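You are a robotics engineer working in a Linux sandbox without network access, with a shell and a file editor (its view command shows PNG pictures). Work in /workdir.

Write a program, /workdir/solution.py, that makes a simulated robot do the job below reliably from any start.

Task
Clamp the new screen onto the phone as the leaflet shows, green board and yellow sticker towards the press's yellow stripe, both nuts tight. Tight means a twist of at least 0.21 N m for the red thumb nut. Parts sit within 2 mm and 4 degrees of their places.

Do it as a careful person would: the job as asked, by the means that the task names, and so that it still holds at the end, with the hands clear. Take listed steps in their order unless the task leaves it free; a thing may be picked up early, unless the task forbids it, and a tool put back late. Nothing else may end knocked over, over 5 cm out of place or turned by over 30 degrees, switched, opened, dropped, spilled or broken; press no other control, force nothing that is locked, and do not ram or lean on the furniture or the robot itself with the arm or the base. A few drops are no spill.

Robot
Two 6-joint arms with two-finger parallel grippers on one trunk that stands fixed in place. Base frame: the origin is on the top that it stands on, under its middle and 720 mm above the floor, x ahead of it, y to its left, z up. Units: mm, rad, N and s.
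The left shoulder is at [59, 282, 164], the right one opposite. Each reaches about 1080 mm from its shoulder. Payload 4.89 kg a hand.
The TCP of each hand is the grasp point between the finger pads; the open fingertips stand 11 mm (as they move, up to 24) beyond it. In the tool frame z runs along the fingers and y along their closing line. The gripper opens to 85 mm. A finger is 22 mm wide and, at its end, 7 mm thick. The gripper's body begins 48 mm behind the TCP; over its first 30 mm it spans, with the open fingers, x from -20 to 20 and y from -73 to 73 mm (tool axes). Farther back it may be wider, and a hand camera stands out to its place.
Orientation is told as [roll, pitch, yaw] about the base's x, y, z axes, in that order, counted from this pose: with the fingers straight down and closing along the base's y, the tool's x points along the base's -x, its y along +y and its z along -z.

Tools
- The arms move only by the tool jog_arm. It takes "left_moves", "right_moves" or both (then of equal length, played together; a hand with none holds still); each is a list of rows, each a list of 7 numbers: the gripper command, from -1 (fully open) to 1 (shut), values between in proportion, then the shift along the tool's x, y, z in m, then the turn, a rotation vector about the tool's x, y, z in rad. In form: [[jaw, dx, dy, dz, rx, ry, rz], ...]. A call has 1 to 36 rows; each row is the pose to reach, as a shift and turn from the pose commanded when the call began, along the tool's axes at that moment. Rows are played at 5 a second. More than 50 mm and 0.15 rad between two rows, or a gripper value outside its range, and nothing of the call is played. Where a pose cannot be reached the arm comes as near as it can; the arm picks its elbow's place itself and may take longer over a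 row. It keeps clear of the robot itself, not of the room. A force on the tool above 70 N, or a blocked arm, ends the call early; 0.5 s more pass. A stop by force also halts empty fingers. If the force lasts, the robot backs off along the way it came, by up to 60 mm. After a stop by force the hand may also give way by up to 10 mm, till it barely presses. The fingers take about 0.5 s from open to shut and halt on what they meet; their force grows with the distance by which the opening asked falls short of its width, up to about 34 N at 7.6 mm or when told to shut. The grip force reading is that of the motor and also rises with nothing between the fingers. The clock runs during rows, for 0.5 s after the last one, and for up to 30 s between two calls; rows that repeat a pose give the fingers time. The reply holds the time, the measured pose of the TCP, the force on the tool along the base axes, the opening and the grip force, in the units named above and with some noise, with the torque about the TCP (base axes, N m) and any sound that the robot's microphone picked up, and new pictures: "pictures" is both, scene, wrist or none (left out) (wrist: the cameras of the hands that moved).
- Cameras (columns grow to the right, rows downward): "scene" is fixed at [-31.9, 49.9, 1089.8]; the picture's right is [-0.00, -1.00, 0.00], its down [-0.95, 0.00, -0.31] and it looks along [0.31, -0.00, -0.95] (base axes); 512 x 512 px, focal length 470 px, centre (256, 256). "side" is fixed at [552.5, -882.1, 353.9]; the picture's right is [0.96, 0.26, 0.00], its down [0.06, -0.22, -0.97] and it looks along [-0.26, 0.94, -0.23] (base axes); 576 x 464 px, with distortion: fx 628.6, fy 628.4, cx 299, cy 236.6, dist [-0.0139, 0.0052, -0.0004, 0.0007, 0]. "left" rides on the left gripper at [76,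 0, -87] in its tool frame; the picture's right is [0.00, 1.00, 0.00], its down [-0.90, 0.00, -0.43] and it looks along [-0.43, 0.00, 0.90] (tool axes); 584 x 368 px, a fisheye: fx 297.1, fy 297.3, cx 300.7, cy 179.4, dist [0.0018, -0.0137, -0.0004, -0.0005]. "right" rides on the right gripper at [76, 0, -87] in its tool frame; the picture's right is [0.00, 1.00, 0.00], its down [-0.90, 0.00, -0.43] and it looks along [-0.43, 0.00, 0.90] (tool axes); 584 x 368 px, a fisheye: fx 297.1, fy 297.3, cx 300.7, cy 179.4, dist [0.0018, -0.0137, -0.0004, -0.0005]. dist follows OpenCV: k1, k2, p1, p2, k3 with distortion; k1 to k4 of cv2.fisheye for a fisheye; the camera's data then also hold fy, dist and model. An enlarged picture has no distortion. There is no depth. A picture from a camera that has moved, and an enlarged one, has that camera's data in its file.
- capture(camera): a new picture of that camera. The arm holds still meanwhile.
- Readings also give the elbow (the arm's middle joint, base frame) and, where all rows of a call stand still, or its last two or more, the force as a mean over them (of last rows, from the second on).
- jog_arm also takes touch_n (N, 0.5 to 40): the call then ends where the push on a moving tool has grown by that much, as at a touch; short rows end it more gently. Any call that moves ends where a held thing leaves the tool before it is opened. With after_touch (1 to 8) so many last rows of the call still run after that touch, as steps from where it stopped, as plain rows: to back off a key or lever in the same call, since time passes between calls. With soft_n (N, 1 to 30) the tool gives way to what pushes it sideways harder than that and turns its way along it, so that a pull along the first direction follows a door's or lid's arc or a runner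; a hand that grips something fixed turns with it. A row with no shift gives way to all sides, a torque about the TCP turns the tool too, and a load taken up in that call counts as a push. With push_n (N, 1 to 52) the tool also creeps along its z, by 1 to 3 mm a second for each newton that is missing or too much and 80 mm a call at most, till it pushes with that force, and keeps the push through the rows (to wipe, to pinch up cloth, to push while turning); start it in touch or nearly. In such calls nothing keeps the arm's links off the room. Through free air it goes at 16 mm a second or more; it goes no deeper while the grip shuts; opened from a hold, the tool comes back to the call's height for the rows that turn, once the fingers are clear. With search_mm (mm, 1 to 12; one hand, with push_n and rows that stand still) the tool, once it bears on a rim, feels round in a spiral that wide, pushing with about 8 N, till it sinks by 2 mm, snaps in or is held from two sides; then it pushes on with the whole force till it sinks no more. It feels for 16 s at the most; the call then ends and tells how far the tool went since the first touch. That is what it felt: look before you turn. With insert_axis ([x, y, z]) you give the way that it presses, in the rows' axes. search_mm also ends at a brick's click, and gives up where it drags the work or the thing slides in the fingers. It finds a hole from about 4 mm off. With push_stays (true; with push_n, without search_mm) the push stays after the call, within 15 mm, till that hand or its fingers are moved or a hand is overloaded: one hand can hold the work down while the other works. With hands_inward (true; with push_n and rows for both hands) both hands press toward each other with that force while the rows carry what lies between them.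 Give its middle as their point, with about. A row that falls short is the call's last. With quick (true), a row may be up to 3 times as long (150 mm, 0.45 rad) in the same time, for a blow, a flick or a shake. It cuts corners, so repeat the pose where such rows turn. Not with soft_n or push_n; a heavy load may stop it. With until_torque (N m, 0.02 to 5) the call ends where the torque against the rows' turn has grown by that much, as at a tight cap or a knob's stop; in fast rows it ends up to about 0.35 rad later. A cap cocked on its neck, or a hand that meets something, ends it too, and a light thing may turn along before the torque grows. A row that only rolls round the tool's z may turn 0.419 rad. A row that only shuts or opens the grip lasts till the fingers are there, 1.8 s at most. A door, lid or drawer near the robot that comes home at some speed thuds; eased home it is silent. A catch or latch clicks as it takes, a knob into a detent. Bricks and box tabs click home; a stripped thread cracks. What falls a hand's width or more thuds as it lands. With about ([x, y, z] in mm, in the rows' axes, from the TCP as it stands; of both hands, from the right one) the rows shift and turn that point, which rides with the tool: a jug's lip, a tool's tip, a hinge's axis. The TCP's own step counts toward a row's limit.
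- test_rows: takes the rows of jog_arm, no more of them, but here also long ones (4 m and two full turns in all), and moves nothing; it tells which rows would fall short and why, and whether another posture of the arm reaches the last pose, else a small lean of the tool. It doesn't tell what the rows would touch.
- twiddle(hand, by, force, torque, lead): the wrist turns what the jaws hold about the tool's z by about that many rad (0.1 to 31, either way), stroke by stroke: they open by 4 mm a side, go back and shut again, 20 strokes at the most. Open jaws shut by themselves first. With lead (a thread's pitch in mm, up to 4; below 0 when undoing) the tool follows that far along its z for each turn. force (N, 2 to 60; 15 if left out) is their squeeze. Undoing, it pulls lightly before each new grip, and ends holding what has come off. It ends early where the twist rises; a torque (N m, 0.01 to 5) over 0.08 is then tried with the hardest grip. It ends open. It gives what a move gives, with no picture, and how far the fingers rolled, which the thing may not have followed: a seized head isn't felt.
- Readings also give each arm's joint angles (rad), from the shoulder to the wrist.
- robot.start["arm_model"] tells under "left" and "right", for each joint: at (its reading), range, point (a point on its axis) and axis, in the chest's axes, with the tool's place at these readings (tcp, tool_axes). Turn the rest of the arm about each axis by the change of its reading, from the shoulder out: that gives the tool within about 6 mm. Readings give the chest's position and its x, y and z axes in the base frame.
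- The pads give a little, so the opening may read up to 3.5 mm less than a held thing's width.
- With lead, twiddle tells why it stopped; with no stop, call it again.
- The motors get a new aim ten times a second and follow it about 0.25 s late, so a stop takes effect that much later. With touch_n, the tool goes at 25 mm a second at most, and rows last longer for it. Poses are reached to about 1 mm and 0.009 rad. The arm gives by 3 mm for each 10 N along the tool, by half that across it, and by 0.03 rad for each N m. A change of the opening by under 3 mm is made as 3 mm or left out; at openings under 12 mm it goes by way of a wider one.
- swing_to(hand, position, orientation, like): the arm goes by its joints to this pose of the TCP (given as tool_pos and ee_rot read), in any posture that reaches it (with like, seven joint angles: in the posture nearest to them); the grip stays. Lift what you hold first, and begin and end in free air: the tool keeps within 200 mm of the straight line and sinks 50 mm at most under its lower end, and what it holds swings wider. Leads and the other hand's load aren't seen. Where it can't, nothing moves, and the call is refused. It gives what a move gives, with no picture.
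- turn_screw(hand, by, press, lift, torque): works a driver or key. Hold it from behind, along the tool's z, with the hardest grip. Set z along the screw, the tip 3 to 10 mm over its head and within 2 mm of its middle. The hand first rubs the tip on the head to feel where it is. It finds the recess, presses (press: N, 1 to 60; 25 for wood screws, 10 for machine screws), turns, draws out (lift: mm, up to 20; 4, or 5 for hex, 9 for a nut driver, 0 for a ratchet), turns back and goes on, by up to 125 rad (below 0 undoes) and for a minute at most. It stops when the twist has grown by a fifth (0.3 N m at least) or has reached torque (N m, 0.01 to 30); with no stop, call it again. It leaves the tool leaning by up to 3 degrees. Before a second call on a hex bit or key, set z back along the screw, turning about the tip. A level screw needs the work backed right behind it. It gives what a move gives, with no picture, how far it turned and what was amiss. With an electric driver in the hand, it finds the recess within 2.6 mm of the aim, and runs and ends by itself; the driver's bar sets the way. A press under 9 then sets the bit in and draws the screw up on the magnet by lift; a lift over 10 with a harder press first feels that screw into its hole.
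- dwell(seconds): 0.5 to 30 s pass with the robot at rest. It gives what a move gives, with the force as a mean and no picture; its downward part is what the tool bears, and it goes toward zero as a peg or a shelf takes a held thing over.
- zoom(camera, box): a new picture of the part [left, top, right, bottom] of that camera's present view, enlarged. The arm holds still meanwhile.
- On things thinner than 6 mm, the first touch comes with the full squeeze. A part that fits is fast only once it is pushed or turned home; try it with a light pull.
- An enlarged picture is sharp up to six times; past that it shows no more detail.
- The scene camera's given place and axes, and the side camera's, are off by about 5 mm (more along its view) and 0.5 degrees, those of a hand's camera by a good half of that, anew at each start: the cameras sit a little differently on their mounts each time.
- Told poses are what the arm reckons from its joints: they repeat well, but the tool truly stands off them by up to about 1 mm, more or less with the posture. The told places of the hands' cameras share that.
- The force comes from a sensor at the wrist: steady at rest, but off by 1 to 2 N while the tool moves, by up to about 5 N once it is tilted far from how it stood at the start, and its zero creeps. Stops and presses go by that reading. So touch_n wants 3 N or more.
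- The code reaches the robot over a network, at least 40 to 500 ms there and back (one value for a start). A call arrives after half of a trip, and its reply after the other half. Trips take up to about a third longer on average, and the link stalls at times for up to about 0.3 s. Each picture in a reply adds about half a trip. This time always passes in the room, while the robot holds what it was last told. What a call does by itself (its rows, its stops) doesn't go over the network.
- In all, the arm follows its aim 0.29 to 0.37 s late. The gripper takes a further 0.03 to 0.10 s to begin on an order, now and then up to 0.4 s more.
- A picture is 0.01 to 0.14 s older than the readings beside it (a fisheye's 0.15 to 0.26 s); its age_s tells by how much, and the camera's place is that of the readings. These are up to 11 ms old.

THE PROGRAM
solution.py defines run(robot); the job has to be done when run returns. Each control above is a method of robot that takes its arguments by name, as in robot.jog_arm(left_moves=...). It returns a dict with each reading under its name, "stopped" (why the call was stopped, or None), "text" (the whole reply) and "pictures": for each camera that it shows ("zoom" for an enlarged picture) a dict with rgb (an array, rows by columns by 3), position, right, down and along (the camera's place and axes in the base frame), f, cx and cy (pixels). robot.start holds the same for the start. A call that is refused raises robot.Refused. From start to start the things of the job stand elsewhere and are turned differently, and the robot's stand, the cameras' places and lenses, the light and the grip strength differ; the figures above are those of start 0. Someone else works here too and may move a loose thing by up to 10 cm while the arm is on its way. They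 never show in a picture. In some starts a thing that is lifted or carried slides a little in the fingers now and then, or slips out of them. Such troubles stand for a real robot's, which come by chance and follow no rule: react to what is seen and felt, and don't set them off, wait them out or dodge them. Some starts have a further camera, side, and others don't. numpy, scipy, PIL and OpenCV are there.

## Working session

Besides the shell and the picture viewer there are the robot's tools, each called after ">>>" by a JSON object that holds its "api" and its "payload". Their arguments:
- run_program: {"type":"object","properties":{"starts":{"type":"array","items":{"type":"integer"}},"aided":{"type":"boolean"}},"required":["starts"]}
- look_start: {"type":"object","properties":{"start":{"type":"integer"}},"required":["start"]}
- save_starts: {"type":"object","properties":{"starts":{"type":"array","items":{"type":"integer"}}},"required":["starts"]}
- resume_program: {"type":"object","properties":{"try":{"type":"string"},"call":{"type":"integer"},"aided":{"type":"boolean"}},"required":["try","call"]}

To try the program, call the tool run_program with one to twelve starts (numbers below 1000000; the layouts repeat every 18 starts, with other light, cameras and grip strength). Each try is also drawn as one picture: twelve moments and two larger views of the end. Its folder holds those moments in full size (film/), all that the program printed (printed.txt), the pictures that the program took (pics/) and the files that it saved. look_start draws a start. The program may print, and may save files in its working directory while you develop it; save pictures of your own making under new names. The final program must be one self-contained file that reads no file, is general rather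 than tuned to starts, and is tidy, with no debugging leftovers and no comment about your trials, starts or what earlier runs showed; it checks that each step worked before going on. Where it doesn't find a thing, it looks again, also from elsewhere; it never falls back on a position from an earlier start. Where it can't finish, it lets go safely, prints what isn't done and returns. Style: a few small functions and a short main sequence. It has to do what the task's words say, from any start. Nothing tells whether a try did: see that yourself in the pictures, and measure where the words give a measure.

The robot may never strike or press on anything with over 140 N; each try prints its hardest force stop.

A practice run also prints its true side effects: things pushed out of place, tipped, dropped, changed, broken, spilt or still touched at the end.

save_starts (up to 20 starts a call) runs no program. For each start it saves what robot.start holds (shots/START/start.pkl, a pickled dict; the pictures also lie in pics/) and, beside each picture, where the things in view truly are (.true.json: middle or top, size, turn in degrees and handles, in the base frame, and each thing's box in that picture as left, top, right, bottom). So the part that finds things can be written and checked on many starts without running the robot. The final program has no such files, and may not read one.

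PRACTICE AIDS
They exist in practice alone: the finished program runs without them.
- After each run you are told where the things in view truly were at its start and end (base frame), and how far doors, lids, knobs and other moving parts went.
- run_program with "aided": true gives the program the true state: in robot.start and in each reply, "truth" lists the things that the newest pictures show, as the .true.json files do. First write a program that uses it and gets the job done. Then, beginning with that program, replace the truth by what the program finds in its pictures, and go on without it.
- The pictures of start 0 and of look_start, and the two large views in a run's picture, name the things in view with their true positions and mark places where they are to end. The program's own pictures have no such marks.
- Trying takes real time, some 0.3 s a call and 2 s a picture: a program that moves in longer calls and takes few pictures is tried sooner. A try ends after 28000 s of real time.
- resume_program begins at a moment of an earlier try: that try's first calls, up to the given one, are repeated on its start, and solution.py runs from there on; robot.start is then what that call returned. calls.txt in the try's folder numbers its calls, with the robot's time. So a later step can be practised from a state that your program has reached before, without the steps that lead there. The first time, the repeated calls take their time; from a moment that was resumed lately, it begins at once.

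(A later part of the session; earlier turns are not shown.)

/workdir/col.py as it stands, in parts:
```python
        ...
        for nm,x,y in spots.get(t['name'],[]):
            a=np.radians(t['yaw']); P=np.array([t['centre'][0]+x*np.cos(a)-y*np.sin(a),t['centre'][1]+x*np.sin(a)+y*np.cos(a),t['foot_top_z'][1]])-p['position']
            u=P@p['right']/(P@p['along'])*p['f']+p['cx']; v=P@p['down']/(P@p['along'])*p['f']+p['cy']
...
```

```bash
cd /workdir; mkdir -p src; cat > src/a_models.py <<'E'
"""Clamp a new screen onto a phone in the screen press, in the leaflet's order.

Poses are 4x4 matrices in mm. A hand's frame sits at its TCP, with z up, y along the
closing line and x pointing away from its camera. A thing's frame sits in the middle of
its underside, with x toward the end that belongs at the press's yellow stripe.
"""
from collections import namedtuple

import cv2
import numpy as np
from numpy.linalg import inv, norm
from scipy.ndimage import gaussian_filter, map_coordinates
from scipy.optimize import least_squares
from scipy.spatial.transform import Rotation


class Trouble(Exception):
    """A step cannot be finished."""


# ---------------------------------------------------------------- poses

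def pose(x=0.0, y=0.0, z=0.0, roll=0.0, pitch=0.0, yaw=0.0):
    matrix = np.eye(4)
    matrix[:3, :3] = Rotation.from_euler("xyz", [roll, pitch, yaw]).as_matrix()
    matrix[:3, 3] = x, y, z
    return matrix


def numbers(matrix):
    """The arguments of pose() that give this matrix."""
    return np.r_[matrix[:3, 3], Rotation.from_matrix(matrix[:3, :3]).as_euler("xyz")]


def moved(matrix, points):
    return points @ matrix[:3, :3].T + matrix[:3, 3]


def raised(matrix, by):
    return pose(z=by) @ matrix


def tilt(matrix):
    return np.arccos(min(matrix[2, 2], 1.0))


def wrap(angle):
    return (angle + np.pi) % (2 * np.pi) - np.pi


# ---------------------------------------------------------------- the things of the job

Face = namedtuple("Face", "points colour sign", defaults=[1])  # convex; sign -1 is a hole
Thing = namedtuple("Thing", "name length width height ways faces")  # ways 0 is round


def slab(length, width, radius, levels, x=0.0, y=0.0):
    """Corner points of a rounded rectangle, or a disc, at each of the given heights."""
    angles = (np.arange(32) + 0.5) * np.pi / 16
    rim = np.c_[np.cos(angles), np.sin(angles)]
    rim = np.unique(radius * rim + np.sign(rim) * (np.array([length, width]) / 2 - radius), axis=0)
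    return np.array([[x + u, y + v, z] for z in levels for u, v in rim])


def disc(diameter, levels, x=0.0):
    return slab(diameter, diameter, diameter / 2, levels, x)


def brackets():
    """The eight chamfered walls that hold the stack at its corners."""
    end = np.r_[slab(4, 21, 0, [16, 34.4], 66.6, 23.1), slab(2.4, 21, 0, [36], 67.4, 23.1)]
    side = np.r_[slab(21, 4, 0, [16, 34.4], 58.1, 31.6), slab(21, 2.4, 0, [36], 58.1, 32.4)]
    return [Face(wall * [u, v, 1], "dark") for wall in (end, side) for u in (1, -1) for v in (1, -1)]


STUDS = (86.0, -86.0)
STUD_TOP = 75.0
BRACKET_TOP = 36.0
PLATE = Thing("press", 214, 92, 16, 1, [
    Face(slab(213.2, 91.2, 5, [15.7]), "pale"),
    Face(slab(11.8, 79.8, 0, [16], 99.1), "yellow")])
EMPTY_PRESS = PLATE._replace(faces=PLATE.faces + brackets())
RED_PAD = Thing("red pad", 128, 58, 6, 2, [Face(slab(128, 58, 6, [0.5, 5.7]), "red")])
BLUE_PAD = Thing("blue pad", 128, 58, 6, 2, [Face(slab(128, 58, 6, [0.5, 5.7]), "blue")])
PHONE = Thing("phone body", 128, 58, 8, 1, [
    Face(slab(127.6, 57.6, 6, [7.8]), "pale"),
    Face(slab(64, 45, 2, [7], -6), "dark"),
    Face(slab(29, 48, 2, [7], 45), "green")])
SCREEN = Thing("screen", 128, 58, 4, 1, [
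    Face(slab(128, 58, 6, [3.7]), "dark"),
    Face(slab(15, 30, 2, [4], 53.5), "yellow")])
BAR = Thing("pressure bar", 202, 50, 10, 2, [Face(slab(202, 50, 0, [9.8]), "yellow")] + [
    Face(disc(9.6, [9.8], x), "yellow", -1) for x in STUDS])
COLLAR = Thing("collar", 22, 22, 9, 0, [
    Face(disc(21.8, [8.7]), "pale"), Face(disc(9.3, [8.7]), "pale", -1)])
NUT = Thing("thumb nut", 30, 30, 15, 0, [
    Face(disc(29.6, [0.5, 14.5]), "red"), Face(disc(8.6, [14.5]), "red", -1)])

# The leaflet's steps: each part, and its seat along the press and above the bench.
STEPS = [(RED_PAD, 0, 16), (PHONE, 0, 22), (SCREEN, 0, 30), (BLUE_PAD, 0, 34), (BAR, 0, 40),
         *[(COLLAR, x, 50) for x in STUDS], *[(NUT, x, 59) for x in STUDS]]

E
cat > src/b_vision.py <<'E'

# ---------------------------------------------------------------- seeing

CELL = 2.0
BENCH = np.stack(np.meshgrid(np.arange(-140, 700, CELL), np.arange(-480, 560, CELL), indexing="ij"), -1)
CONTRAST = {"red": (1, -1, 0), "blue": (-1, 0, 1), "green": (-1, 1, 0), "yellow": (1, 0, -1),
            "dark": (-0.33, -0.33, -0.33), "pale": (0.4, 0, 0.6)}


class View:
    """A picture and its camera. fix corrects the camera's told pose."""

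    def __init__(self, picture, fix=np.eye(4)):
        self.data, self.fix = picture, fix
        self.rgb = gaussian_filter(picture["rgb"].astype(np.float32), (0.8, 0.8, 0))
        axes = np.array([picture["right"], picture["down"], picture["along"]]).T
        self.told = pose(*picture["position"])
        self.told[:3, :3] = Rotation.from_matrix(axes).as_matrix()

    def project(self, points, change=np.eye(4)):
        """Pixels of points in the base frame."""
        local = moved(inv(self.told @ self.fix @ change), points)
        across, depth = norm(local[..., :2], axis=-1) + 1e-9, local[..., 2]
        if self.data.get("model") == "fisheye":
            angle = np.arctan2(across, depth)
            radius = angle * np.polyval([*self.data["dist"][::-1], 1], angle ** 2)
        else:
            radius = across / np.maximum(depth, 1e-3)
        centre = [self.data["cx"] - 0.5, self.data["cy"] - 0.5]
        return local[..., :2] * (self.data["f"] * radius / across)[..., None] + centre

    def colours(self, z):
        """Masks over BENCH of the colours seen on the level z, judged against the mat's."""
        pixels = self.project(np.dstack([BENCH, np.full(BENCH.shape[:2], z)])).astype(np.float32)
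        rgb = cv2.remap(self.rgb, pixels, None, cv2.INTER_LINEAR) + 4
        seen = rgb.max(2) > 5
        greenish = 2 * rgb[..., 1] > 1.14 * (rgb[..., 0] + rgb[..., 2])
        logs = np.log(rgb / np.median(rgb[greenish if greenish.any() else ...].reshape(-1, 3), 0))
        red, blue, light = logs[..., 0] - logs[..., 1], logs[..., 2] - logs[..., 1], logs.mean(2)
        mat = (abs(red) < 0.085) & (abs(blue) < 0.13) & (light > -1.3)
        grey = ~mat & (red > 0) & (red < 0.5) & (blue > -0.2)
        masks = {"mat": mat, "red": (red > 0.6) & (blue > -0.45), "blue": (red < -0.2) & (blue > 0.3),
                 "green": (red < -0.3) & (blue < -0.1), "yellow": (red > 0.15) & (blue < -0.4),
                 "dark": grey & (light < -0.4), "pale": grey & (light > -0.4) & (red > 0.08)}
        return {name: (mask & seen).astype(np.float32) for name, mask in masks.items()}


def at(field, points):
    """Values of a field over BENCH at these points."""
    cells = (np.atleast_2d(points)[:, :2] - BENCH[0, 0]) / CELL
    return map_coordinates(field, cells.T, order=1, mode="nearest")


def paint(image, points, value, origin=BENCH[0, 0]):
    """Fill the outline of points, as seen from above."""
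    cells = np.round((points[:, :2] - origin) / CELL * 16).astype(np.int32)
    cv2.fillConvexPoly(image, cv2.convexHull(cells[:, ::-1].copy()), value, shift=4)


def distance_to(mask):
    return CELL * cv2.distanceTransform((mask == 0).astype(np.uint8), cv2.DIST_L2, 5)


def spot(view, thing, z=0.0):
    """Where the thing's pattern of colours shows, lying at height z: (score, pose), best first."""
    masks = view.colours(z + thing.height)
    fields = [0.5 * (1 + masks["mat"] - masks[thing.faces[0].colour])]
    fields += [masks[f.colour] if f.sign > 0 else None for f in thing.faces]
    half = int((np.hypot(thing.length, thing.width) / 2 + 12) / CELL)
    origin = np.full(2, -half * CELL)
    best, best_yaw = np.zeros((2, *BENCH.shape[:2]))
    for yaw in np.arange(0, 2 * np.pi / thing.ways, np.pi / 36) if thing.ways else [0]:
        labels = np.full((2 * half + 1,) * 2, -1, np.int32)
        for margin, label in ((18, 0), (6, -1)):
            ring = slab(thing.length + margin, thing.width + margin, 14, [0])
            paint(labels, moved(pose(yaw=yaw), ring), label, origin)
        for label, face in enumerate(thing.faces, 1):
            paint(labels, moved(pose(yaw=yaw), face.points), label, origin)
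        score = np.ones(BENCH.shape[:2])
        for label, field in enumerate(fields):
            if field is not None:
                region = (labels == label).astype(np.float32)
                score *= cv2.filter2D(field, -1, region / region.sum()).clip(0)
        best_yaw[score > best] = yaw
        best = np.maximum(best, score)
    found = []
    while best.max() > 0.2 and len(found) < 4:
        cell = np.unravel_index(best.argmax(), best.shape)
        found.append((best[cell], pose(*BENCH[cell], z, yaw=best_yaw[cell])))
        best[norm(BENCH - BENCH[cell], axis=2) < 0.7 * thing.length] = 0
    return found


def edges(view, face, place, reach, change):
    """Find a face's outline within reach (mm) of where it should show.

    Returns, for each point of the outline that lies in the picture: the point on the thing,
    the pixel found, the outline's normal in mm per pixel, and whether the edge is clear.
    """
    corners = view.project(moved(place, face.points), change).astype(np.float32)
    hull = cv2.convexHull(corners, returnPoints=False)[:, 0]
    points, normals = [], []
    for i, j in zip(hull, np.roll(hull, -1)):
        count = int(norm(face.points[j] - face.points[i]) / 1.5) + 1
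        points += list(np.linspace(face.points[i], face.points[j], 2 * count + 1)[1::2])
        normals += [(corners[j] - corners[i])[::-1] * [1, -1]] * count
    points, normals = np.array(points), np.array(normals) / (norm(normals, axis=1)[:, None] + 1e-9)
    pixels = view.project(moved(place, points), change)
    scale = view.data["f"] / norm(moved(place, points.mean(0)) - view.told[:3, 3])
    steps = np.arange(-int(reach * scale) - 3, int(reach * scale) + 4)
    rays = pixels[:, None] + normals[:, None] * steps[:, None]
    image = view.rgb @ (face.sign * np.array(CONTRAST[face.colour], np.float32))
    profile = map_coordinates(image, [rays[..., 1], rays[..., 0]], order=1, mode="nearest")
    slope = profile[:, :-2] - profile[:, 2:]
    peak = (slope * (1 - 0.5 * (steps[1:-1] / steps[-1]) ** 2))[:, 1:-1].argmax(1) + 1
    before, top, after = (slope[np.arange(len(peak)), peak + k] for k in (-1, 0, 1))
    offset = steps[1:-1][peak] + (0.5 * (before - after) / np.minimum(before - 2 * top + after, -1e-3)).clip(-1, 1)
    clear = (top > max(5, 0.25 * np.percentile(top, 80))) & (peak > 1) & (peak < slope.shape[1] - 2)
    inside = ((pixels > 2) & (pixels < np.array(image.shape[::-1]) - 3)).all(1)
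    return [a[inside] for a in (points, pixels + normals * offset[:, None], normals / scale, clear)]


def fit(views, thing, guess, spread, reach, camera_spread=()):
    """Fit the thing's outlines to the pictures, from a guess that is good to about spread.

    Returns its pose, the share of its outlines that the pictures bear out, and the change of
    the camera's mount, which is fitted too if camera_spread is given.
    """
    spread = np.r_[spread, camera_spread]
    state = np.zeros(len(spread))

    def misses(values):
        place, change = guess @ pose(*values[:6]), pose(*values[6:])
        return np.concatenate([((view.project(moved(place, points), change) - pixels) * normals).sum(1)
                               for view, (points, pixels, normals, _) in zip(views, found)])

    for span in np.geomspace(reach, 0.8, 5):
        place, change = guess @ pose(*state[:6]), pose(*state[6:])
        found = [[np.concatenate(column) for column in
                  zip(*[edges(view, face, place, span, change) for face in thing.faces])] for view in views]
        clear = np.concatenate([columns[3] for columns in found])
        if clear.sum() < 12:
            return guess, 0.0, np.eye(4)
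        weight = np.sqrt(clear.sum() / len(views) / 8) * 0.15

        def residuals(values):
            return np.r_[soften(misses(values)[clear], span / 4), weight * soften(values / spread, 2.0)]

        state = least_squares(residuals, state, x_scale=spread, max_nfev=12).x
    support = np.mean(clear & (abs(misses(state)) < 0.5))
    return guess @ pose(*state[:6]), support, pose(*state[6:])


def soften(errors, scale):
    """Errors as least squares should see them, so that those far beyond scale count little."""
    return np.sign(errors) * scale * np.sqrt(np.log1p((errors / scale) ** 2))

E
cat > t_spot.py <<'E'
import pickle,json,sys,time
exec(open('src/a_models.py').read()+open('src/b_vision.py').read())
N={'red press pad':RED_PAD,'blue press pad':BLUE_PAD,'gold pressure bar':BAR,'new phone screen':SCREEN,'white phone body':PHONE,'white collar':COLLAR,'red thumb nut':NUT}
for s in range(int(sys.argv[1]),58,4):
    d=pickle.load(open(f'shots/{s}/start.pkl','rb')); v=View(d['pictures']['scene'])
    T=json.load(open(f'shots/{s}/pics/000_scene.true.json'))['things']; o=f'{s}: '; t0=time.time()
    for n,th in N.items():
        tr=[t for t in T if t['name']==n]; o+=th.name[:4]+' '
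        for sc,P in spot(v,th):
            e=min([norm(P[:2,3]-t['centre'][:2]) for t in tr]+[999])
            o+=f'{sc:.2f}'+('' if e<30 else f'X{P[:2,3].astype(int)}')+' '
    o+='press '+str([(round(float(a),2),numbers(b)[[0,1,5]].round(1).tolist()) for a,b in spot(v,PLATE)])
    print(o,round(time.time()-t0,1))
E
python3 t_spot.py 0 > /tmp/o0 & python3 t_spot.py 2; wait; cat /tmp/o0
```

```text
2: red  0.45 0.32X[ 294 -464] blue 0.92 0.25X[118 -68] pres 0.92 0.25X[ 312 -104] 0.21X[338 178] scre 0.81 phon 0.38 coll 0.99 0.98 0.67X[698 280] 0.63X[276 224] thum 0.90 0.85 0.51X[-10 244] 0.48X[ 82 216] press [(0.63, [218.0, 12.0, 1.6])] 11.6
6: red  blue 0.93 0.25X[ 252 -158] 0.23X[  80 -210] pres 0.87 0.25X[480 290] 0.25X[236 146] scre 0.82 phon 0.28 coll 1.00 0.98 0.63X[ 500 -420] 0.63X[ 468 -390] thum 0.93 0.91 0.40X[698  42] 0.32X[ 390 -406] press [(0.65, [228.0, 12.0, 1.6]), (0.23, [470.0, 156.0, 2.2]), (0.21, [220.0, 262.0, -0.7])] 11.7
10: red  0.92 0.24X[194 310] blue 0.96 0.24X[ 364 -222] 0.23X[ 184 -204] pres 0.96 0.25X[320 150] 0.23X[ 320 -134] scre 0.83 0.21X[394 220] phon 0.49 coll 1.00 0.99 0.65X[ 698 -208] 0.64X[ 698 -384] thum 0.92 0.89 0.51X[206 170] 0.51X[184 266] press [(0.69, [218.0, 8.0, 1.6])] 11.3
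14: red  0.51X[222 298] blue 0.44X[  44 -138] pres 0.77 0.23X[146 198] scre 0.72 0.23X[356 248] phon 0.29 coll 0.99 0.96 0.75X[ 196 -312] 0.63X[ 462 -356] thum 0.92 0.88 0.46X[212 272] 0.45X[238 284] press [(0.49, [216.0, 10.0, 1.6])] 11.8
18: red  0.88 0.25X[ 340 -402] 0.22X[ 42 108] blue 0.90 0.22X[ 308 -240] pres 0.90 0.23X[382 -74] 0.23X[356 208] scre 0.88 phon 0.46 coll 1.00 0.99 0.84X[ 360 -278] 0.63X[ 518 -468] thum 0.87 0.87 0.48X[ 80 128] 0.47X[176 154] press [(0.52, [268.0, 66.0, 1.6])] 12.0
22: red  0.84 0.22X[ 290 -468] 0.21X[ 10 202] 0.21X[108  52] blue 0.90 0.22X[ 116 -204] 0.21X[ 94 -26] pres 0.85 0.22X[188 174] scre 0.78 phon 0.29 coll 1.00 0.99 0.96X[ 304 -332] 0.94X[ 362 -332] thum 0.85 0.79 0.58X[ 366 -406] 0.44X[ 24 158] press [(0.58, [210.0, 6.0, 1.6]), (0.24, [512.0, 152.0, -3.0])] 11.9
26: red  0.77 0.23X[ 346 -384] 0.21X[146 106] blue 0.92 0.22X[ 296 -240] 0.20X[252 -66] pres 0.86 0.24X[384 202] 0.23X[364 -82] scre 0.80 phon 0.25 coll 0.95 0.93 0.75X[ 532 -456] 0.61X[ 532 -394] thum 0.81 0.78 0.46X[ 344 -422] 0.44X[108 130] press [(0.64, [272.0, 62.0, 1.6])] 11.8
30: red  0.87 0.27X[ 364 -394] 0.24X[400 246] 0.24X[402 426] blue 0.95 0.25X[ 220 -132] 0.23X[ 44 -94] pres 0.93 0.26X[ 408 -118] 0.25X[368 162] scre 0.88 phon coll 1.00 1.00 0.63X[ 546 -480] 0.62X[ 548 -438] thum 0.90 0.82 0.49X[384 284] 0.49X[414 386] press [(0.66, [280.0, 62.0, 1.6])] 12.0
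34: red  0.67 blue 0.95 0.25X[ 124 -140] 0.24X[160  36] pres 0.96 0.25X[376 212] 0.25X[376 -72] scre 0.86 phon 0.48 coll 0.98 0.95 0.65X[ 16 332] 0.64X[488 442] thum 0.92 0.90 0.50X[228 332] 0.48X[238 360] press [(0.71, [266.0, 110.0, 1.6]), (0.22, [676.0, -38.0, 3.1])] 12.7
38: red  0.70 0.22X[134 210] blue 0.94 0.23X[130 -78] pres 0.94 0.25X[ 322 -114] 0.22X[340 170] scre 0.84 phon 0.42 coll 0.99 0.95 0.64X[286 216] 0.62X[276 252] thum 0.91 0.91 0.49X[ -4 236] 0.49X[ 90 206] press [(0.65, [228.0, 4.0, 1.6]), (0.2, [652.0, -280.0, 3.1])] 12.5
42: red  0.46X[198 274] blue 0.89 0.24X[ 252 -166] pres 0.86 0.25X[236 138] 0.24X[480 282] scre 0.78 phon 0.26 coll 1.00 0.98 0.72X[ 364 -428] 0.57X[126 -12] thum 0.87 0.86 0.45X[188 246] 0.44X[216 262] press [(0.59, [230.0, 6.0, 1.6]), (0.23, [482.0, 164.0, 2.4])] 11.7
46: red  0.89 0.24X[192 318] blue 0.95 0.23X[ 362 -216] 0.23X[ 182 -198] pres 0.95 0.25X[318 156] 0.23X[ 318 -128] scre 0.84 0.21X[392 226] phon 0.47 coll 1.00 1.00 0.62X[342 310] 0.61X[376 326] thum 0.92 0.91 0.50X[182 272] 0.50X[204 176] press [(0.64, [218.0, 14.0, 1.6])] 11.3
50: red  0.82 0.20X[246 254] blue 0.95 0.25X[  84 -192] pres 0.92 0.25X[142 180] 0.23X[426 172] scre 0.83 phon 0.44 coll 0.99 0.99 0.73X[ 250 -326] 0.65X[ 490 -440] thum 0.92 0.89 0.48X[206 278] 0.46X[232 292] press [(0.67, [216.0, -2.0, 1.6])] 10.9
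54: red  0.87 0.25X[ 348 -398] 0.22X[ 50 104] blue 0.91 0.22X[ 314 -240] pres 0.87 0.23X[388 -74] 0.22X[362 208] scre 0.86 phon 0.34 coll 1.00 1.00 0.74X[ 532 -458] 0.63X[ 506 -334] thum 0.89 0.87 0.47X[94 96] 0.47X[ 86 124] press [(0.67, [274.0, 64.0, 1.6])] 11.5
0: red  0.85 0.26X[ 368 -470] 0.23X[48 94] blue 0.91 0.23X[ 328 -252] 0.20X[278 -80] pres 0.83 0.24X[362 198] 0.23X[392 -84] scre 0.82 phon 0.39 coll 0.99 0.98 0.63X[ 558 -372] 0.62X[ 560 -408] thum 0.89 0.84 0.48X[90 82] 0.47X[ 84 112] press [(0.67, [274.0, 54.0, 1.6]), (0.24, [692.0, -44.0, 3.1])] 11.6
4: red  0.84 0.23X[ 20 204] 0.22X[ 310 -466] 0.20X[124  58] blue 0.92 0.24X[ 116 -200] 0.22X[118 -20] pres 0.88 0.23X[206 164] scre 0.80 phon 0.36 coll 1.00X[ 322 -330] 1.00 1.00X[ 380 -330] 1.00 thum 0.76 0.74 0.45X[ 38 168] 0.44X[100  90] press [(0.61, [228.0, 12.0, 1.6]), (0.23, [532.0, 160.0, -3.0])] 11.2
8: red  0.88 0.25X[ 348 -480] 0.25X[ 346 -390] 0.23X[144 102] blue 0.94 0.22X[ 296 -248] 0.20X[250 -74] pres 0.87 0.24X[382 196] 0.24X[362 -88] scre 0.84 phon 0.28 coll 1.00 0.95 0.63X[ 534 -378] 0.62X[ 506 -344] thum 0.93 0.93 0.48X[ 352 -434] 0.47X[ 424 -358] press [(0.51, [270.0, 56.0, 1.6])] 11.6
12: red  0.87 0.25X[ 346 -380] 0.24X[392 418] 0.23X[388 238] blue 0.93 0.24X[ 214 -124] 0.21X[ 38 -86] pres 0.94 0.25X[ 382 -122] 0.24X[356 160] scre 0.82 phon 0.25 coll 1.00 0.99 0.61X[ 536 -360] 0.61X[ 536 -414] thum 0.93 0.82 0.49X[374 276] 0.48X[374 374] press [(0.55, [272.0, 60.0, 1.6])] 11.8
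16: red  0.40X[248 338] blue 0.95 0.24X[164  28] 0.24X[ 128 -148] pres 0.95 0.26X[380 -80] 0.26X[380 204] scre 0.83 phon 0.44 coll 0.96 0.96 0.68X[ 46 496] 0.61X[492 436] thum 0.91 0.86 0.49X[232 324] 0.48X[ 336 -362] press [(0.58, [270.0, 102.0, 1.6])] 12.2
20: red  0.59 0.21X[122 218] blue 0.95 0.25X[116 -66] pres 0.96 0.26X[ 316 -100] 0.21X[346 182] scre 0.84 phon 0.53 coll 0.99 0.95 0.64X[278 230] 0.63X[266 266] thum 0.92 0.92 0.54X[-14 250] 0.50X[ 80 220] press [(0.69, [220.0, 16.0, 1.6]), (0.22, [98.0, -332.0, 0.0])] 12.2
24: red  0.92 0.22X[192 226] blue 0.83 0.24X[  70 -222] 0.22X[ 234 -148] pres 0.89 0.26X[464 294] 0.25X[218 152] scre 0.81 phon 0.51 coll 0.97 0.93 0.62X[244 -86] 0.59X[72 10] thum 0.87 0.82 0.48X[132 354] 0.48X[158 368] press [(0.6, [212.0, 16.0, 1.6]), (0.22, [454.0, 158.0, 2.1])] 11.8
28: red  0.69 0.21X[212 306] blue 0.87 0.22X[ 194 -214] 0.22X[ 374 -232] pres 0.80 0.23X[330 142] 0.21X[ 330 -142] scre 0.71 phon 0.25 coll 0.99 0.98 0.64X[ 466 -406] 0.59X[356 296] thum 0.68 0.65 0.42X[214 162] 0.41X[194 260] press [(0.69, [230.0, 0.0, 1.6]), (0.22, [428.0, -58.0, 2.8])] 11.2
32: red  0.91 0.25X[ 302 -192] 0.21X[262 268] blue 0.28X[  64 -152] pres 0.81 0.23X[442 188] 0.21X[160 210] scre 0.85 0.22X[372 250] phon 0.52 coll 0.91 0.87 0.63X[326 284] 0.62X[328 324] thum 0.80 0.77 0.48X[176 388] 0.47X[252 316] press [(0.58, [232.0, 10.0, 1.6])] 11.7
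36: red  0.89 0.23X[ 44 102] 0.21X[ 338 -384] blue 0.94 0.21X[ 314 -244] 0.20X[264 -72] pres 0.92 0.24X[380 -78] 0.22X[354 204] scre 0.76 phon 0.36 coll 1.00 0.98 0.79X[ 244 -260] 0.78X[ 244 -292] thum 0.88 0.87 0.47X[86 92] 0.47X[ 78 120] press [(0.66, [266.0, 60.0, 1.6])] 12.3
40: red  0.88 0.23X[ 36 212] 0.22X[132  60] 0.20X[ 394 -192] blue 0.95 0.24X[ 138 -200] 0.22X[130 -22] pres 0.89 0.24X[216 170] 0.20X[500 172] scre 0.85 0.20X[390 232] phon 0.38 coll 0.99 0.98 0.90X[ 330 -334] 0.72X[ 390 -334] thum 0.93 0.92 0.47X[108  90] 0.46X[ 46 166] press [(0.64, [236.0, 12.0, 1.6]), (0.23, [540.0, 160.0, -3.0])] 12.0
44: red  0.83 0.24X[ 356 -382] 0.23X[140 100] 0.21X[ 30 242] blue 0.94 0.22X[ 294 -244] 0.20X[236 -74] pres 0.84 0.25X[358 -84] 0.22X[376 200] scre 0.77 phon 0.26 coll 1.00 1.00 0.64X[ 548 -464] 0.62X[ 504 -340] thum 0.87 0.83 0.47X[ 342 -424] 0.46X[102 124] press [(0.68, [268.0, 56.0, 1.6])] 11.7
48: red  0.85 0.23X[384 246] 0.22X[404 424] blue 0.94 0.24X[ 212 -122] 0.22X[ 34 -92] pres 0.91 0.25X[ 394 -114] 0.24X[354 166] scre 0.82 phon coll 1.00 0.98 0.76X[ 534 -442] 0.63X[ 532 -344] thum 0.87 0.86 0.50X[ 428 -352] 0.49X[370 282] press [(0.53, [268.0, 64.0, 1.6])] 11.2
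52: red  0.59X[226 364] 0.21X[ 358 -322] blue 0.94 0.24X[166  46] 0.21X[ 100 -118] pres 0.95 0.26X[380 -64] 0.25X[382 220] scre 0.85 phon 0.44 coll 0.99 0.98 0.60X[496 450] 0.60X[456 450] thum 0.92 0.90 0.48X[234 338] 0.47X[ 428 -298] press [(0.54, [272.0, 118.0, 1.6])] 11.2
56: red  0.22X[110 212] blue 0.94 0.25X[126 -62] pres 0.94 0.26X[320 -94] 0.21X[338 190] scre 0.87 phon 0.45 coll 1.00 0.99 0.61X[282 234] 0.61X[272 270] thum 0.95 0.93 0.56X[ 86 224] 0.44X[ 94 248] press [(0.7, [226.0, 22.0, 1.6]), (0.2, [444.0, 102.0, 3.1])] 11.7
```

```bash
cd /workdir; python3 - <<'E'
s=open('src/b_vision.py').read()
s=s.replace('''"dark": (-0.33, -0.33, -0.33), "pale": (0.4, 0, 0.6)}''','''"dark": (-0.33, -0.33, -0.33), "pale": (0.4, 0, 0.6), "white": (0.3, 0, 0.7)}''')
s=s.replace('''"dark": grey & (light < -0.4), "pale": grey & (light > -0.4) & (red > 0.08)}''','''"dark": grey & (light < -0.4), "pale": grey & (light > -0.5), "white": grey & (light > 0.1)}''')
s=s.replace("fields = [0.5 * (1 + masks[\"mat\"] - masks[thing.faces[0].colour])]","fields = [0.5 + 0.5 * masks[\"mat\"] - masks[thing.faces[0].colour]]")
open('src/b_vision.py','w').write(s)
s=open('src/a_models.py').read()
s=s.replace('Face(disc(21.8, [8.7]), "pale"), Face(disc(9.3, [8.7]), "pale", -1)','Face(disc(21.8, [8.7]), "white"), Face(disc(9.3, [8.7]), "white", -1)')
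open('src/a_models.py','w').write(s)
E
cat > src/c_arm.py <<'E'

# ---------------------------------------------------------------- moving

TOOL_AXES = np.array([-1.0, 1.0, -1.0])  # the tool's axes, as signs of the hand frame's
WRIST_OFFSET = 138.0  # how far the TCP lies beside the plane that an arm swings in
OPEN = 85.0


def fingertips(opening):
    """How far the fingertips stand beyond the TCP."""
    return np.interp(opening, [22, 30, 44, 58, 72, 85], [24.5, 24.1, 22.2, 19.8, 16.0, 11.2])


def line(start, goal, step=40.0):
    """Poses along a straight line, one for each row."""
    shift = goal[:3, 3] - start[:3, 3]
    turn = Rotation.from_matrix(start[:3, :3].T @ goal[:3, :3]).as_rotvec()
    poses = []
    for part in np.linspace(0, 1, int(max(norm(shift) / step, norm(turn) / 0.12)) + 2)[1:]:
        poses.append(pose(*start[:3, 3] + part * shift))
        poses[-1][:3, :3] = start[:3, :3] @ Rotation.from_rotvec(part * turn).as_matrix()
    return poses


class Arm:
    """One arm, with its gripper and hand camera."""

    def __init__(self, robot, side):
        self.robot, self.side, self.reply = robot, side, robot.start
        self.outward = 1 if side == "left" else -1
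        self.base = np.array(robot.start["arm_model"][side]["point"][0][:2])
        self.lens = robot.start["pictures"][side]
        self.mount = inv(self.pose) @ View(self.lens).told
        self.fix = np.eye(4)
        self.aim, self.opening = self.pose, OPEN

    def read(self, name):
        return np.array(self.reply[f"{self.side}_{name}"])

    @property
    def pose(self):
        return pose(*self.read("tool_pos"), *self.read("ee_rot"))

    def rows(self, poses):
        rows, last = [], np.zeros(3)
        for target in poses:
            step = inv(self.aim) @ target
            turn = Rotation.from_matrix(step[:3, :3]).as_rotvec()
            last = min(turn, turn * (1 - 2 * np.pi / (norm(turn) + 1e-9)), key=lambda t: norm(t - last))
            rows.append(np.r_[1 - 2 * self.opening / OPEN, step[:3, 3] * TOOL_AXES / 1000, last * TOOL_AXES].tolist())
        return {f"{self.side}_moves": rows}

    def reaches(self, poses):
        some = poses[::-(len(poses) // 30 + 1)][::-1]
        return "every row is in reach" in self.robot.test_rows(**self.rows(some))["text"]

    def play(self, poses, **options):
        """Run through the poses. False if the arm was stopped or fell short."""
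        for first in range(0, len(poses), 24):
            chunk = poses[first:first + 24]
            self.reply = self.robot.jog_arm(**self.rows(chunk), **options)
            miss = numbers(inv(chunk[-1]) @ self.pose)
            if self.reply["stopped"] or norm(miss[:3]) > 4 or norm(miss[3:]) > 0.04:
                self.aim = self.pose
                return False
            self.aim = chunk[-1] @ pose(*0.2 * miss)  # keeps the reckoned command from drifting
        return True

    def move(self, goal, step=40.0, **options):
        return self.play(line(self.aim, goal, step) + [goal], **options)

    def jaws(self, opening):
        self.opening = min(opening, OPEN)
        self.play([self.aim] * 3)

    def polar(self, place):
        """Distance and bearing from the arm's base, height, tilt, and the last joint's twist."""
        x, y, z, roll, pitch, yaw = numbers(place) - [*self.base, 0, 0, 0, 0]
        distance, bearing = np.hypot(x, y), np.arctan2(y, x)
        return np.array([distance, bearing, z, roll, pitch, wrap(yaw - self.heading(distance, bearing))])

    def heading(self, distance, bearing):
        return bearing + self.outward * np.arcsin(min(WRIST_OFFSET / distance, 1))

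    def from_polar(self, distance, bearing, z, roll=0.0, pitch=0.0, twist=0.0):
        x, y = self.base + distance * np.array([np.cos(bearing), np.sin(bearing)])
        return pose(x, y, z, roll, pitch, twist + self.heading(distance, bearing))

    def route(self, goal, hub):
        """Poses that lead up, round the arm's base and down. Wide turns are made over the hub."""
        start, end, middle = self.polar(self.aim), self.polar(goal), self.polar(hub)
        stops = [start, start.copy(), end.copy(), end]
        if abs(end[5] - start[5]) > 0.6:
            stops[2:2] = [np.r_[middle[:5], start[5]], np.r_[middle[:5], end[5]]]
        for stop in stops[1:-1]:
            stop[2] = max(start[2], end[2])
        poses = []
        for a, b in zip(stops, stops[1:]):
            span = abs(b - a)
            length = norm([span[0], span[1] * max(a[0], b[0]), span[2]])
            count = int(max(length / 32, (span[3:].sum() + 1.5 * span[1] + span[0] / 400) / 0.13) + 0.98)
            poses += [self.from_polar(*a + (b - a) * k / count) for k in range(1, count + 1)]
            poses += poses[-1:] * (count > 0)
        return poses + [goal]

    def look(self, points=None):
        """A picture from the hand camera, enlarged on these points if any are given."""
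        if points is None:
            return View(self.robot.capture(camera=self.side)["pictures"][self.side], self.fix)
        whole = View(self.lens, self.fix)
        whole.told = self.pose @ self.mount
        pixels, size = whole.project(points), np.array(whole.rgb.shape[1::-1])
        low, high = (pixels.min(0) - 18).clip(0, size - 60), (pixels.max(0) + 18).clip(60, size)
        box = [int(edge) for edge in (*low, *high)]
        return View(self.robot.zoom(camera=self.side, box=box)["pictures"]["zoom"], self.fix)

E
cat > src/d_job.py <<'E'

# ---------------------------------------------------------------- the job

HOVER = 135.0  # TCP height from which things are looked at; what is held then clears the studs
HIGH = 370.0  # TCP height that clears the leaflets
LYING = (8, 8, 1, 0.02, 0.02, 0.15)  # how well a spotted thing's pose is known
HELD = (4, 0.7, 1, 0.02, 0.08, 0.02)  # how a thing may shift in the fingers
SUPPORT = 0.45  # the share of a thing's outlines that a picture must bear out


def outline(thing, place):
    return moved(place, slab(thing.length, thing.width, 0, [0, thing.height]))


def fmt(m):
    n = numbers(m)
    return f"[{n[0]:.2f} {n[1]:.2f} {n[2]:.2f} | {np.degrees(n[3]):.2f} {np.degrees(n[4]):.2f} {np.degrees(n[5]):.2f}]"


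class Job:
    def __init__(self, robot):
        self.robot = robot
        self.arms = [Arm(robot, side) for side in ("left", "right")]
        self.arm = None
        self.hub = pose(260, 0, HOVER)
        self.press = {}  # the press's pose as each arm sees it
        self.overviews = []
        self.taken = []
        self.to_tall = None

    # ---- getting about

    def go(self, goal, arm=None):
        arm = arm or self.arm
        if not arm.play(arm.route(goal, self.hub)):
            raise Trouble(f"the {arm.side} arm could not get through")

    def park(self, arm):
        """Fold an arm back behind its shoulder, where the other arm can reach past it."""
        self.go(arm.from_polar(330, arm.outward * 2.2, HIGH), arm)

    def use(self, arm):
        """Bring this arm out over the middle of the bench, and the other one away."""
        if arm is not self.arm:
            if self.arm:
                self.park(self.arm)
            self.arm = arm
            self.go(arm.from_polar(*arm.polar(self.hub)[:2], HIGH))

    def survey(self):
        """Two wide pictures of the bench from the working arm, looking out and looking back."""
        arm, views = self.arm, []
        for x, yaw in ((350, 0), (250, -arm.outward * 0.9 * np.pi)):
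            self.go(pose(x, arm.outward * 120, HIGH, yaw=yaw))
            views.append(arm.look())
        return views

    # ---- the press

    def start(self):
        """Survey the bench, and measure the press and each hand camera's mount."""
        self.park(self.arms[1])
        for arm in self.arms:
            self.use(arm)
            views = self.survey()
            self.overviews += views
            self.calibrate(self.spot_press(views))
            for view in views:
                view.fix = arm.fix
        self.map_bench()

    def spot_press(self, views):
        found = [hit for view in views for hit in spot(view, PLATE)]
        found = found or spot(View(self.robot.capture(camera="scene")["pictures"]["scene"]), PLATE)
        if not found:
            raise Trouble("the press is nowhere to be seen")
        print("press", [(round(s, 2), fmt(p)) for s, p in found])
        return max(found, key=lambda hit: hit[0])[1]

    def over_press(self, press, x, yaw):
        return press @ pose(x, 0, HOVER, yaw=yaw)

    def calibrate(self, press):
        """Fit the press and the camera's mount together, to views from four sides."""
        arm, views = self.arm, []
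        stands = [press @ pose(x, 0, HOVER, yaw=yaw)
                  for x, yaw in ((-15, 0), (15, np.pi), (50, np.pi / 2), (-50, -np.pi / 2))]
        for stand in sorted(stands, key=lambda place: arm.polar(place)[5]):
            if abs(arm.polar(stand)[5]) < 2.95:
                self.go(stand)
                views.append(arm.look(outline(PLATE, press)))
                for view in views:
                    view.fix = arm.fix
                press, support, change = fit(views, EMPTY_PRESS, press, (8, 8, 0.01, 0.004, 0.004, 0.1), 12,
                                             (3, 3, 6, 0.006, 0.006, 0.006))
                press[2, 3], arm.fix = 0, arm.fix @ change
                print("cal", arm.side, fmt(press), round(support, 2), fmt(arm.fix))
        if support < SUPPORT:
            raise Trouble("the press could not be measured")
        self.press[arm.side], self.hub = press, pose(*press[:2, 3], HOVER)

    def map_bench(self):
        """Note where things stand that are too big to be parts, and the studs."""
        press = self.press[self.arm.side]
        taken = (sum(view.colours(0)["mat"] for view in self.overviews) == 0).astype(np.uint8)
        paint(taken, moved(press, slab(PLATE.length + 30, PLATE.width + 30, 0, [0])), 0)
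        tall = cv2.morphologyEx(taken, cv2.MORPH_OPEN, np.ones((37, 37)))
        tall = cv2.dilate(tall, np.ones((15, 15))) & taken
        self.to_tall = distance_to(tall)
        DEBUG.append((taken, tall))

    def check_press(self):
        """Look at the press from above and follow it if it has shifted. Returns the picture."""
        arm, old = self.arm, self.press[self.arm.side]
        stands = [old @ pose(yaw=yaw) @ pose(-15, 0, HOVER) for yaw in (0, np.pi)]
        self.go(min(stands, key=lambda place: abs(arm.polar(place)[5] - arm.polar(arm.aim)[5])))
        view = arm.look(np.r_[outline(PLATE, old), moved(old, slab(200, 30, 0, [STUD_TOP]))])
        new, support, _ = fit([view], PLATE._replace(faces=PLATE.faces[:1]), old, (3, 3, 0.01, 1e-4, 1e-4, 0.03), 4)
        print("press shift", fmt(inv(old) @ new), round(support, 2))
        return view

    # ---- picking a part up

    def sightings(self, thing, views):
        found = [(score, place, view) for view in views for score, place in spot(view, thing)
                 if at(self.to_tall, place[:3, 3]) > 8]
        print("sightings", thing.name, [(round(s, 2), fmt(p)) for s, p, _ in found])
        return [hit[1:] for hit in sorted(found, key=lambda hit: -hit[0])]

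    def grips(self, arm, thing, place, view):
        """Hand poses that grip the thing, those with most room about them first."""
        press = self.press[arm.side]
        to_any = distance_to(cv2.morphologyEx(1 - view.colours(0)["mat"], cv2.MORPH_OPEN, np.ones((2, 2))))
        height = fingertips(thing.width) + 0.2 * thing.height
        yaws = np.arange(0, 2 * np.pi, np.pi if thing.ways else np.pi / 12)
        ranked = []
        for shift in (0, 15, -15, 30, -30, 48, -48) if thing.ways else (0,):
            for yaw in yaws:
                grip = place @ pose(shift, 0, height, yaw=yaw)
                fingers = moved(grip, slab(22, thing.width + 28, 0, [0]))
                body = moved(grip, np.array([[0, 66, 0], [0, -66, 0], [-85, 0, 0]]))
                studs = norm(body[:2, None, :2] - moved(press, np.array([[x, 0, 0] for x in STUDS]))[:, :2], axis=2)
                twist = arm.polar(grip)[5]
                cost = (abs(shift) / 3 + abs(twist) + 2 * abs(twist - arm.polar(arm.aim)[5])
                        + 3 * (5 - at(to_any, fingers)).clip(0).sum()
                        + 0.5 * (35 - at(self.to_tall, body)).clip(0).sum() + 2 * (28 - studs).clip(0).sum())
                if abs(twist) < 2.9:
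                    ranked.append((cost, grip))
        return [grip for _, grip in sorted(ranked, key=lambda pair: pair[0])]

    def plan_grip(self, thing, place, view):
        """Choose the arm and a grip that it can reach."""
        def effort(arm):
            distance = arm.polar(place)[0]
            return distance - 150 * (arm is self.arm) + 1000 * (distance < 290)

        for arm in sorted(self.arms, key=effort):
            self.use(arm)
            for grip in self.grips(arm, thing, place, view)[:16]:
                above = raised(grip, HOVER - grip[2, 3])
                if arm.reaches(arm.route(above, self.hub) + line(above, grip)):
                    return grip
        return None

    def approach(self, thing, place, view):
        """Close in on a sighting, looking again on the way. Returns the thing's pose and the grip."""
        for _ in range(5):
            grip = self.plan_grip(thing, place, view)
            if grip is None:
                return None
            arm, above = self.arm, raised(grip, HOVER - grip[2, 3])
            arm.opening = min(thing.width + 14, OPEN)
            self.go(above)
            view = arm.look()
            fits = [fit([view], thing, guess, LYING, 8)[:2] for _, guess in spot(view, thing, place[2, 3])
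                    if norm(guess[:2, 3] - place[:2, 3]) < 160 and at(self.to_tall, guess[:3, 3]) > 8]
            print("hover", fmt(grip), [(fmt(p), round(s, 2)) for p, s in fits])
            fits = [seen for seen, support in fits if support > SUPPORT]
            if not fits:
                return None
            seen = min(fits, key=lambda seen: norm(seen[:2, 3] - place[:2, 3]))
            seen = alike(thing, seen, place)
            change, hold, place = numbers(inv(place) @ seen), inv(place) @ grip, seen
            if norm(change[:2]) > 12 or abs(change[5]) > 0.15:
                continue
            arm.move(raised(place @ hold, 35))
            seen, support, _ = fit([arm.look(outline(thing, place))], thing, place, LYING, 4)
            print("low", fmt(seen), round(support, 2))
            if support > SUPPORT:
                seen = alike(thing, seen, place)
                return seen, seen @ hold
            arm.move(above)
        return None

    def pick(self, thing):
        """Find the thing and lift it. Returns its pose in the hand."""
        for place, view in self.sightings(thing, self.overviews):
            if any(norm(place[:2, 3] - spot_[:2, 3]) < 25 for spot_ in self.taken):
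                continue
            found = self.approach(thing, place, view)
            if not found:
                continue
            arm, (place, grip) = self.arm, found
            arm.move(raised(grip, 20))
            ok = arm.move(grip, 4, touch_n=6)
            arm.jaws(0)
            held = inv(arm.pose) @ place
            print("grip", ok, fmt(held), arm.read("gripper_width"), arm.read("grip_force"), arm.read("contact_force"))
            self.taken.append(place)
            away = 25 * grip[:2, 3] / norm(grip[:2, 3]) * (norm(grip[:2, 3]) < 150)
            low = raised(arm.aim, 22)
            arm.play(line(arm.aim, low, 12) + line(low, pose(*away) @ low) +
                     line(pose(*away) @ low, pose(*away, HOVER - low[2, 3]) @ low))
            print("lifted", arm.read("gripper_width"), arm.read("contact_force"))
            return held
        raise Trouble(f"the {thing.name} was not found")

    # ---- putting a part in

    def in_hand(self, thing, held):
        arm = self.arm
        view = arm.look(outline(thing, arm.pose @ held))
        hand = view.told @ inv(arm.mount)
        seen, support, _ = fit([view], thing, hand @ held, HELD, 6)
        seen = alike(thing, seen, hand @ held)
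        print("in hand", fmt(inv(hand) @ seen), round(support, 2), arm.read("gripper_width"))
        return inv(hand) @ seen

    def put(self, thing, held, x, z):
        arm = self.arm
        seat = self.press[arm.side] @ pose(x, 0, z)
        seats = [seat @ pose(yaw=yaw) for yaw in (0, np.pi)[:1 if thing.ways == 1 else 2]]
        if not thing.ways:
            held = held @ pose(yaw=-numbers(held)[5])
        twists = [arm.polar(s @ inv(held))[5] for s in seats]
        seat = seats[np.argmin([abs(t - arm.polar(arm.aim)[5]) + 10 * (abs(t) > 2.6) for t in twists])]
        rim = (BRACKET_TOP if z < BRACKET_TOP else STUD_TOP) - z
        goal = seat @ inv(held)
        self.go(raised(goal, HOVER - goal[2, 3]))
        held = self.in_hand(thing, held)
        arm.move(seat @ pose(z=rim + 6) @ inv(held), 10)
        held = self.in_hand(thing, held)
        arm.move(seat @ pose(z=rim + 3) @ inv(held))
        print("before", fmt(inv(seat) @ arm.pose @ held), arm.read("contact_force"))
        for _ in range(4):
            free = arm.move(seat @ pose(z=-1.5) @ inv(held), 1.5, touch_n=5)
            off = inv(seat) @ arm.pose @ held
            print("down", free, fmt(off), arm.read("contact_force"), arm.read("torque"))
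            if off[2, 3] < 1 or thing is NUT:
                break
        if thing is NUT:
            for k in range(6):
                arm.reply = self.robot.twiddle(hand=arm.side, by=20, lead=1.25, torque=0.05)
                print(arm.reply["text"].splitlines()[-1], fmt(inv(seat) @ arm.pose @ held), arm.read("contact_force"), arm.read("torque"))
                if k == 0: print(arm.reply["text"])
                if "twist" in arm.reply["text"].splitlines()[-1]:
                    break
            arm.aim = arm.pose
        arm.jaws(thing.width + 12)
        view = self.check_press()
        seen, support, _ = fit([view], thing, seat, (1, 1, 3, 0.03, 0.03, 0.03), 3)
        print("seated", fmt(inv(seat) @ seen), round(support, 2))


def alike(thing, seen, other):
    """Of the poses in which a symmetrical thing looks as seen, the one nearest to other."""
    turn = numbers(inv(seen) @ other)[5]
    if thing.ways:
        turn = round(turn * thing.ways / (2 * np.pi)) * 2 * np.pi / thing.ways
    return seen @ pose(yaw=turn)


DEBUG = []


def run(robot):
    import pickle
    job = Job(robot)
    try:
        job.start()
        for thing, x, z in STEPS:
            print("=====", thing.name, job.arm.reply["time"])
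            job.put(thing, job.pick(thing), x, z)
    finally:
        pickle.dump((DEBUG, [a.fix for a in job.arms], job.press), open("debug.pkl", "wb"))
E
cat > build.sh <<'E'
cd /workdir; cat src/a_models.py src/b_vision.py src/c_arm.py src/d_job.py > solution.py; python3 -c "import solution"
E
sh build.sh
```

```text
(no output)
```

>>> {"api": "run_program", "payload": {"starts": [17]}}

```text
start 17: the program ran to its end; ended at 768 s after 270 calls; force stops 0; side effects: none; picture: runs/009_start17/film.png
truly, at the start (base frame, mm): red press pad middle [81.0, 165.0, 3.0], turned 88.0 degrees; white phone body middle [320.0, 259.0, 4.0], turned -171.0 degrees; new phone screen middle [454.0, 82.0, 10.0], turned -88.0 degrees; blue press pad middle [218.0, -153.0, 3.0], turned 0.0 degrees; gold pressure bar middle [373.0, -37.0, 5.0], turned -95.0 degrees; white collar middle [176.0, -234.0, 5.0], turned 42.0 degrees; white collar middle [124.0, 43.0, 5.0], turned -21.0 degrees; red thumb nut middle [467.0, -206.0, 8.0], turned -51.0 degrees; red thumb nut middle [369.0, -200.0, 8.0], turned 36.0 degrees; small white monitor middle [505.0, -385.0, 43.0], turned -90.0 degrees; black thumb nut middle [423.0, -280.0, 8.0], turned -90.0 degrees; screen press leaflet middle [623.0, -11.0, 133.0], turned -91.0 degrees; short orange spacer middle [430.0, -357.0, 10.0], turned -90.0 degrees; black thumb nut middle [365.0, -280.0, 8.0], turned -90.0 degrees; monitor rest middle [505.0, -385.0, 9.0], turned -90.0 degrees; long black spacer middle [430.0, -425.0, 28.0], turned -90.0 degrees
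truly, at the end (base frame, mm): red press pad middle [272.0, 60.0, 19.0], turned 90.0 degrees; white phone body middle [272.0, 64.0, 33.0], turned -90.0 degrees; new phone screen middle [272.0, 61.0, 38.0], turned -90.0 degrees; blue press pad middle [271.0, 59.0, 43.0], turned 90.0 degrees; gold pressure bar middle [272.0, 60.0, 51.0], turned -90.0 degrees; white collar middle [272.0, 146.0, 69.0], turned 21.0 degrees; white collar middle [272.0, -26.0, 52.0], turned -10.0 degrees; red thumb nut middle [85.0, 317.0, 14.0], turned 163.0 degrees; red thumb nut middle [241.0, -88.0, 8.0], turned 144.0 degrees; screen press middle [272.0, 60.0, 37.0], turned -90.0 degrees; screen rest middle [454.0, 82.0, 4.0], turned -88.0 degrees; gold board clamp middle [250.0, -280.0, 4.0], turned -90.0 degrees; gold board clamp middle [305.0, -280.0, 4.0], turned -90.0 degrees; screen press leaflet middle [623.0, -11.0, 133.0], turned -91.0 degrees; black thumb nut middle [365.0, -280.0, 8.0], turned -90.0 degrees; black thumb nut middle [423.0, -280.0, 8.0], turned -90.0 degrees
0 0.00 | 0.00 0.00 0.00]'), (np.float64(0.53), '[366.00 -202.00 0.00 | 0.00 0.00 0.00]'), (np.float64(0.48), '[106.00 206.00 0.00 | 0.00 0.00 0.00]'), (np.float64(0.29), '[70.00 108.00 0.00 | 0.00 0.00 0.00]'), (np.float64(0.28), '[104.00 106.00 0.00 | 0.00 0.00 0.00]')]
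hover [368.00 -202.00 27.10 | 0.00 0.00 45.00] [('[370.52 -198.58 0.14 | 17.60 -1.26 -7.97]', np.float64(0.67)), ('[408.88 -352.65 0.01 | -0.44 25.30 6.50]', np.float64(0.11))]
low [368.82 -202.22 0.41 | 0.88 -0.60 -8.65] 0.61
grip True [-0.20 0.41 -26.80 | -0.14 0.22 -44.86] 29.7 21.1 [ 0.3 -0.1  0.8]
lifted 29.7 [ 0.6  0.3 -0.4]
in hand [2.57 -1.17 -27.54 | -0.68 -0.25 0.01] 0.7 29.7
in hand [2.94 -1.26 -27.86 | -1.20 -0.60 0.01] 0.7 29.7
before [0.29 0.43 19.20 | -0.14 -0.02 0.02] [0.3 0.2 0.4]
down False [0.44 0.24 14.31 | -0.14 -0.13 0.02] [0.7 0.6 1.5] [-0.06  0.07  0.01]
stopped: the grip shut on nothing [-0.53 -0.09 12.49 | -0.40 0.32 -20.03] [0.3 0.4 0.3] [-0.04  0.03  0.  ]
time: 750.0
left_tool_pos: [-134.6, 685.6, 371.3]
left_ee_rot: [-0.004, 0.0, 2.634]
left_contact_force: [0.5, 0.5, -0.8]
left_mean force: [0.49, 0.85, -1.05]
left_torque: [-0.06, 0.08, -0.02]
left_gripper_width: 33.9
left_grip_force: 0.0
left_joint angles: [-2.625, -0.452, 0.0, 1.852, 1.398, 1.567, 0.007]
left_elbow: [224.9, 334.1, 545.9]
right_tool_pos: [270.3, -30.3, 99.3]
right_ee_rot: [0.012, 0.014, 1.216]
right_contact_force: [0.3, 0.4, 0.3]
right_mean force: [0.24, 0.12, 0.53]
right_torque: [-0.04, 0.03, 0.0]
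right_gripper_width: 0.0
right_grip_force: 16.5
right_joint angles: [0.766, 0.049, 0.0, 2.199, 2.229, 1.566, -0.45]
right_elbow: [70.0, -401.2, 589.0]
chest position: [0.0, -0.2, 163.8]
chest axes: [[1.0, 0.0, 0.0], [0.0, 1.0, 0.0], [0.0, 0.0, 1.0]]
fingers rolled: 3.491
strokes: 2
stopped: the grip shut on nothing
stopped: the jaws are shut, and hold nothing [-0.53 -0.09 12.49 | -0.40 0.32 -20.03] [0.1 0.5 0.4] [-0.05  0.01  0.  ]
stopped: the jaws are shut, and hold nothing [-0.53 -0.09 12.49 | -0.40 0.32 -20.03] [0.4 0.  0.4] [ 0.03  0.06 -0.01]
stopped: the jaws are shut, and hold nothing [-0.53 -0.09 12.49 | -0.40 0.32 -20.03] [0.3 0.2 0.2] [-0.01  0.03 -0.02]
stopped: the jaws are shut, and hold nothing [-0.53 -0.09 12.49 | -0.40 0.32 -20.03] [0.4 0.4 0.2] [-0.04  0.06 -0.01]
stopped: the jaws are shut, and hold nothing [-0.53 -0.09 12.49 | -0.40 0.32 -20.03] [0.4 0.  0.3] [ 0.03  0.05 -0.01]
press shift [-0.26 0.09 0.00 | 0.00 0.00 0.01] 0.68
seated [0.02 0.19 -3.28 | -0.12 -0.02 -0.05] 0.19
```

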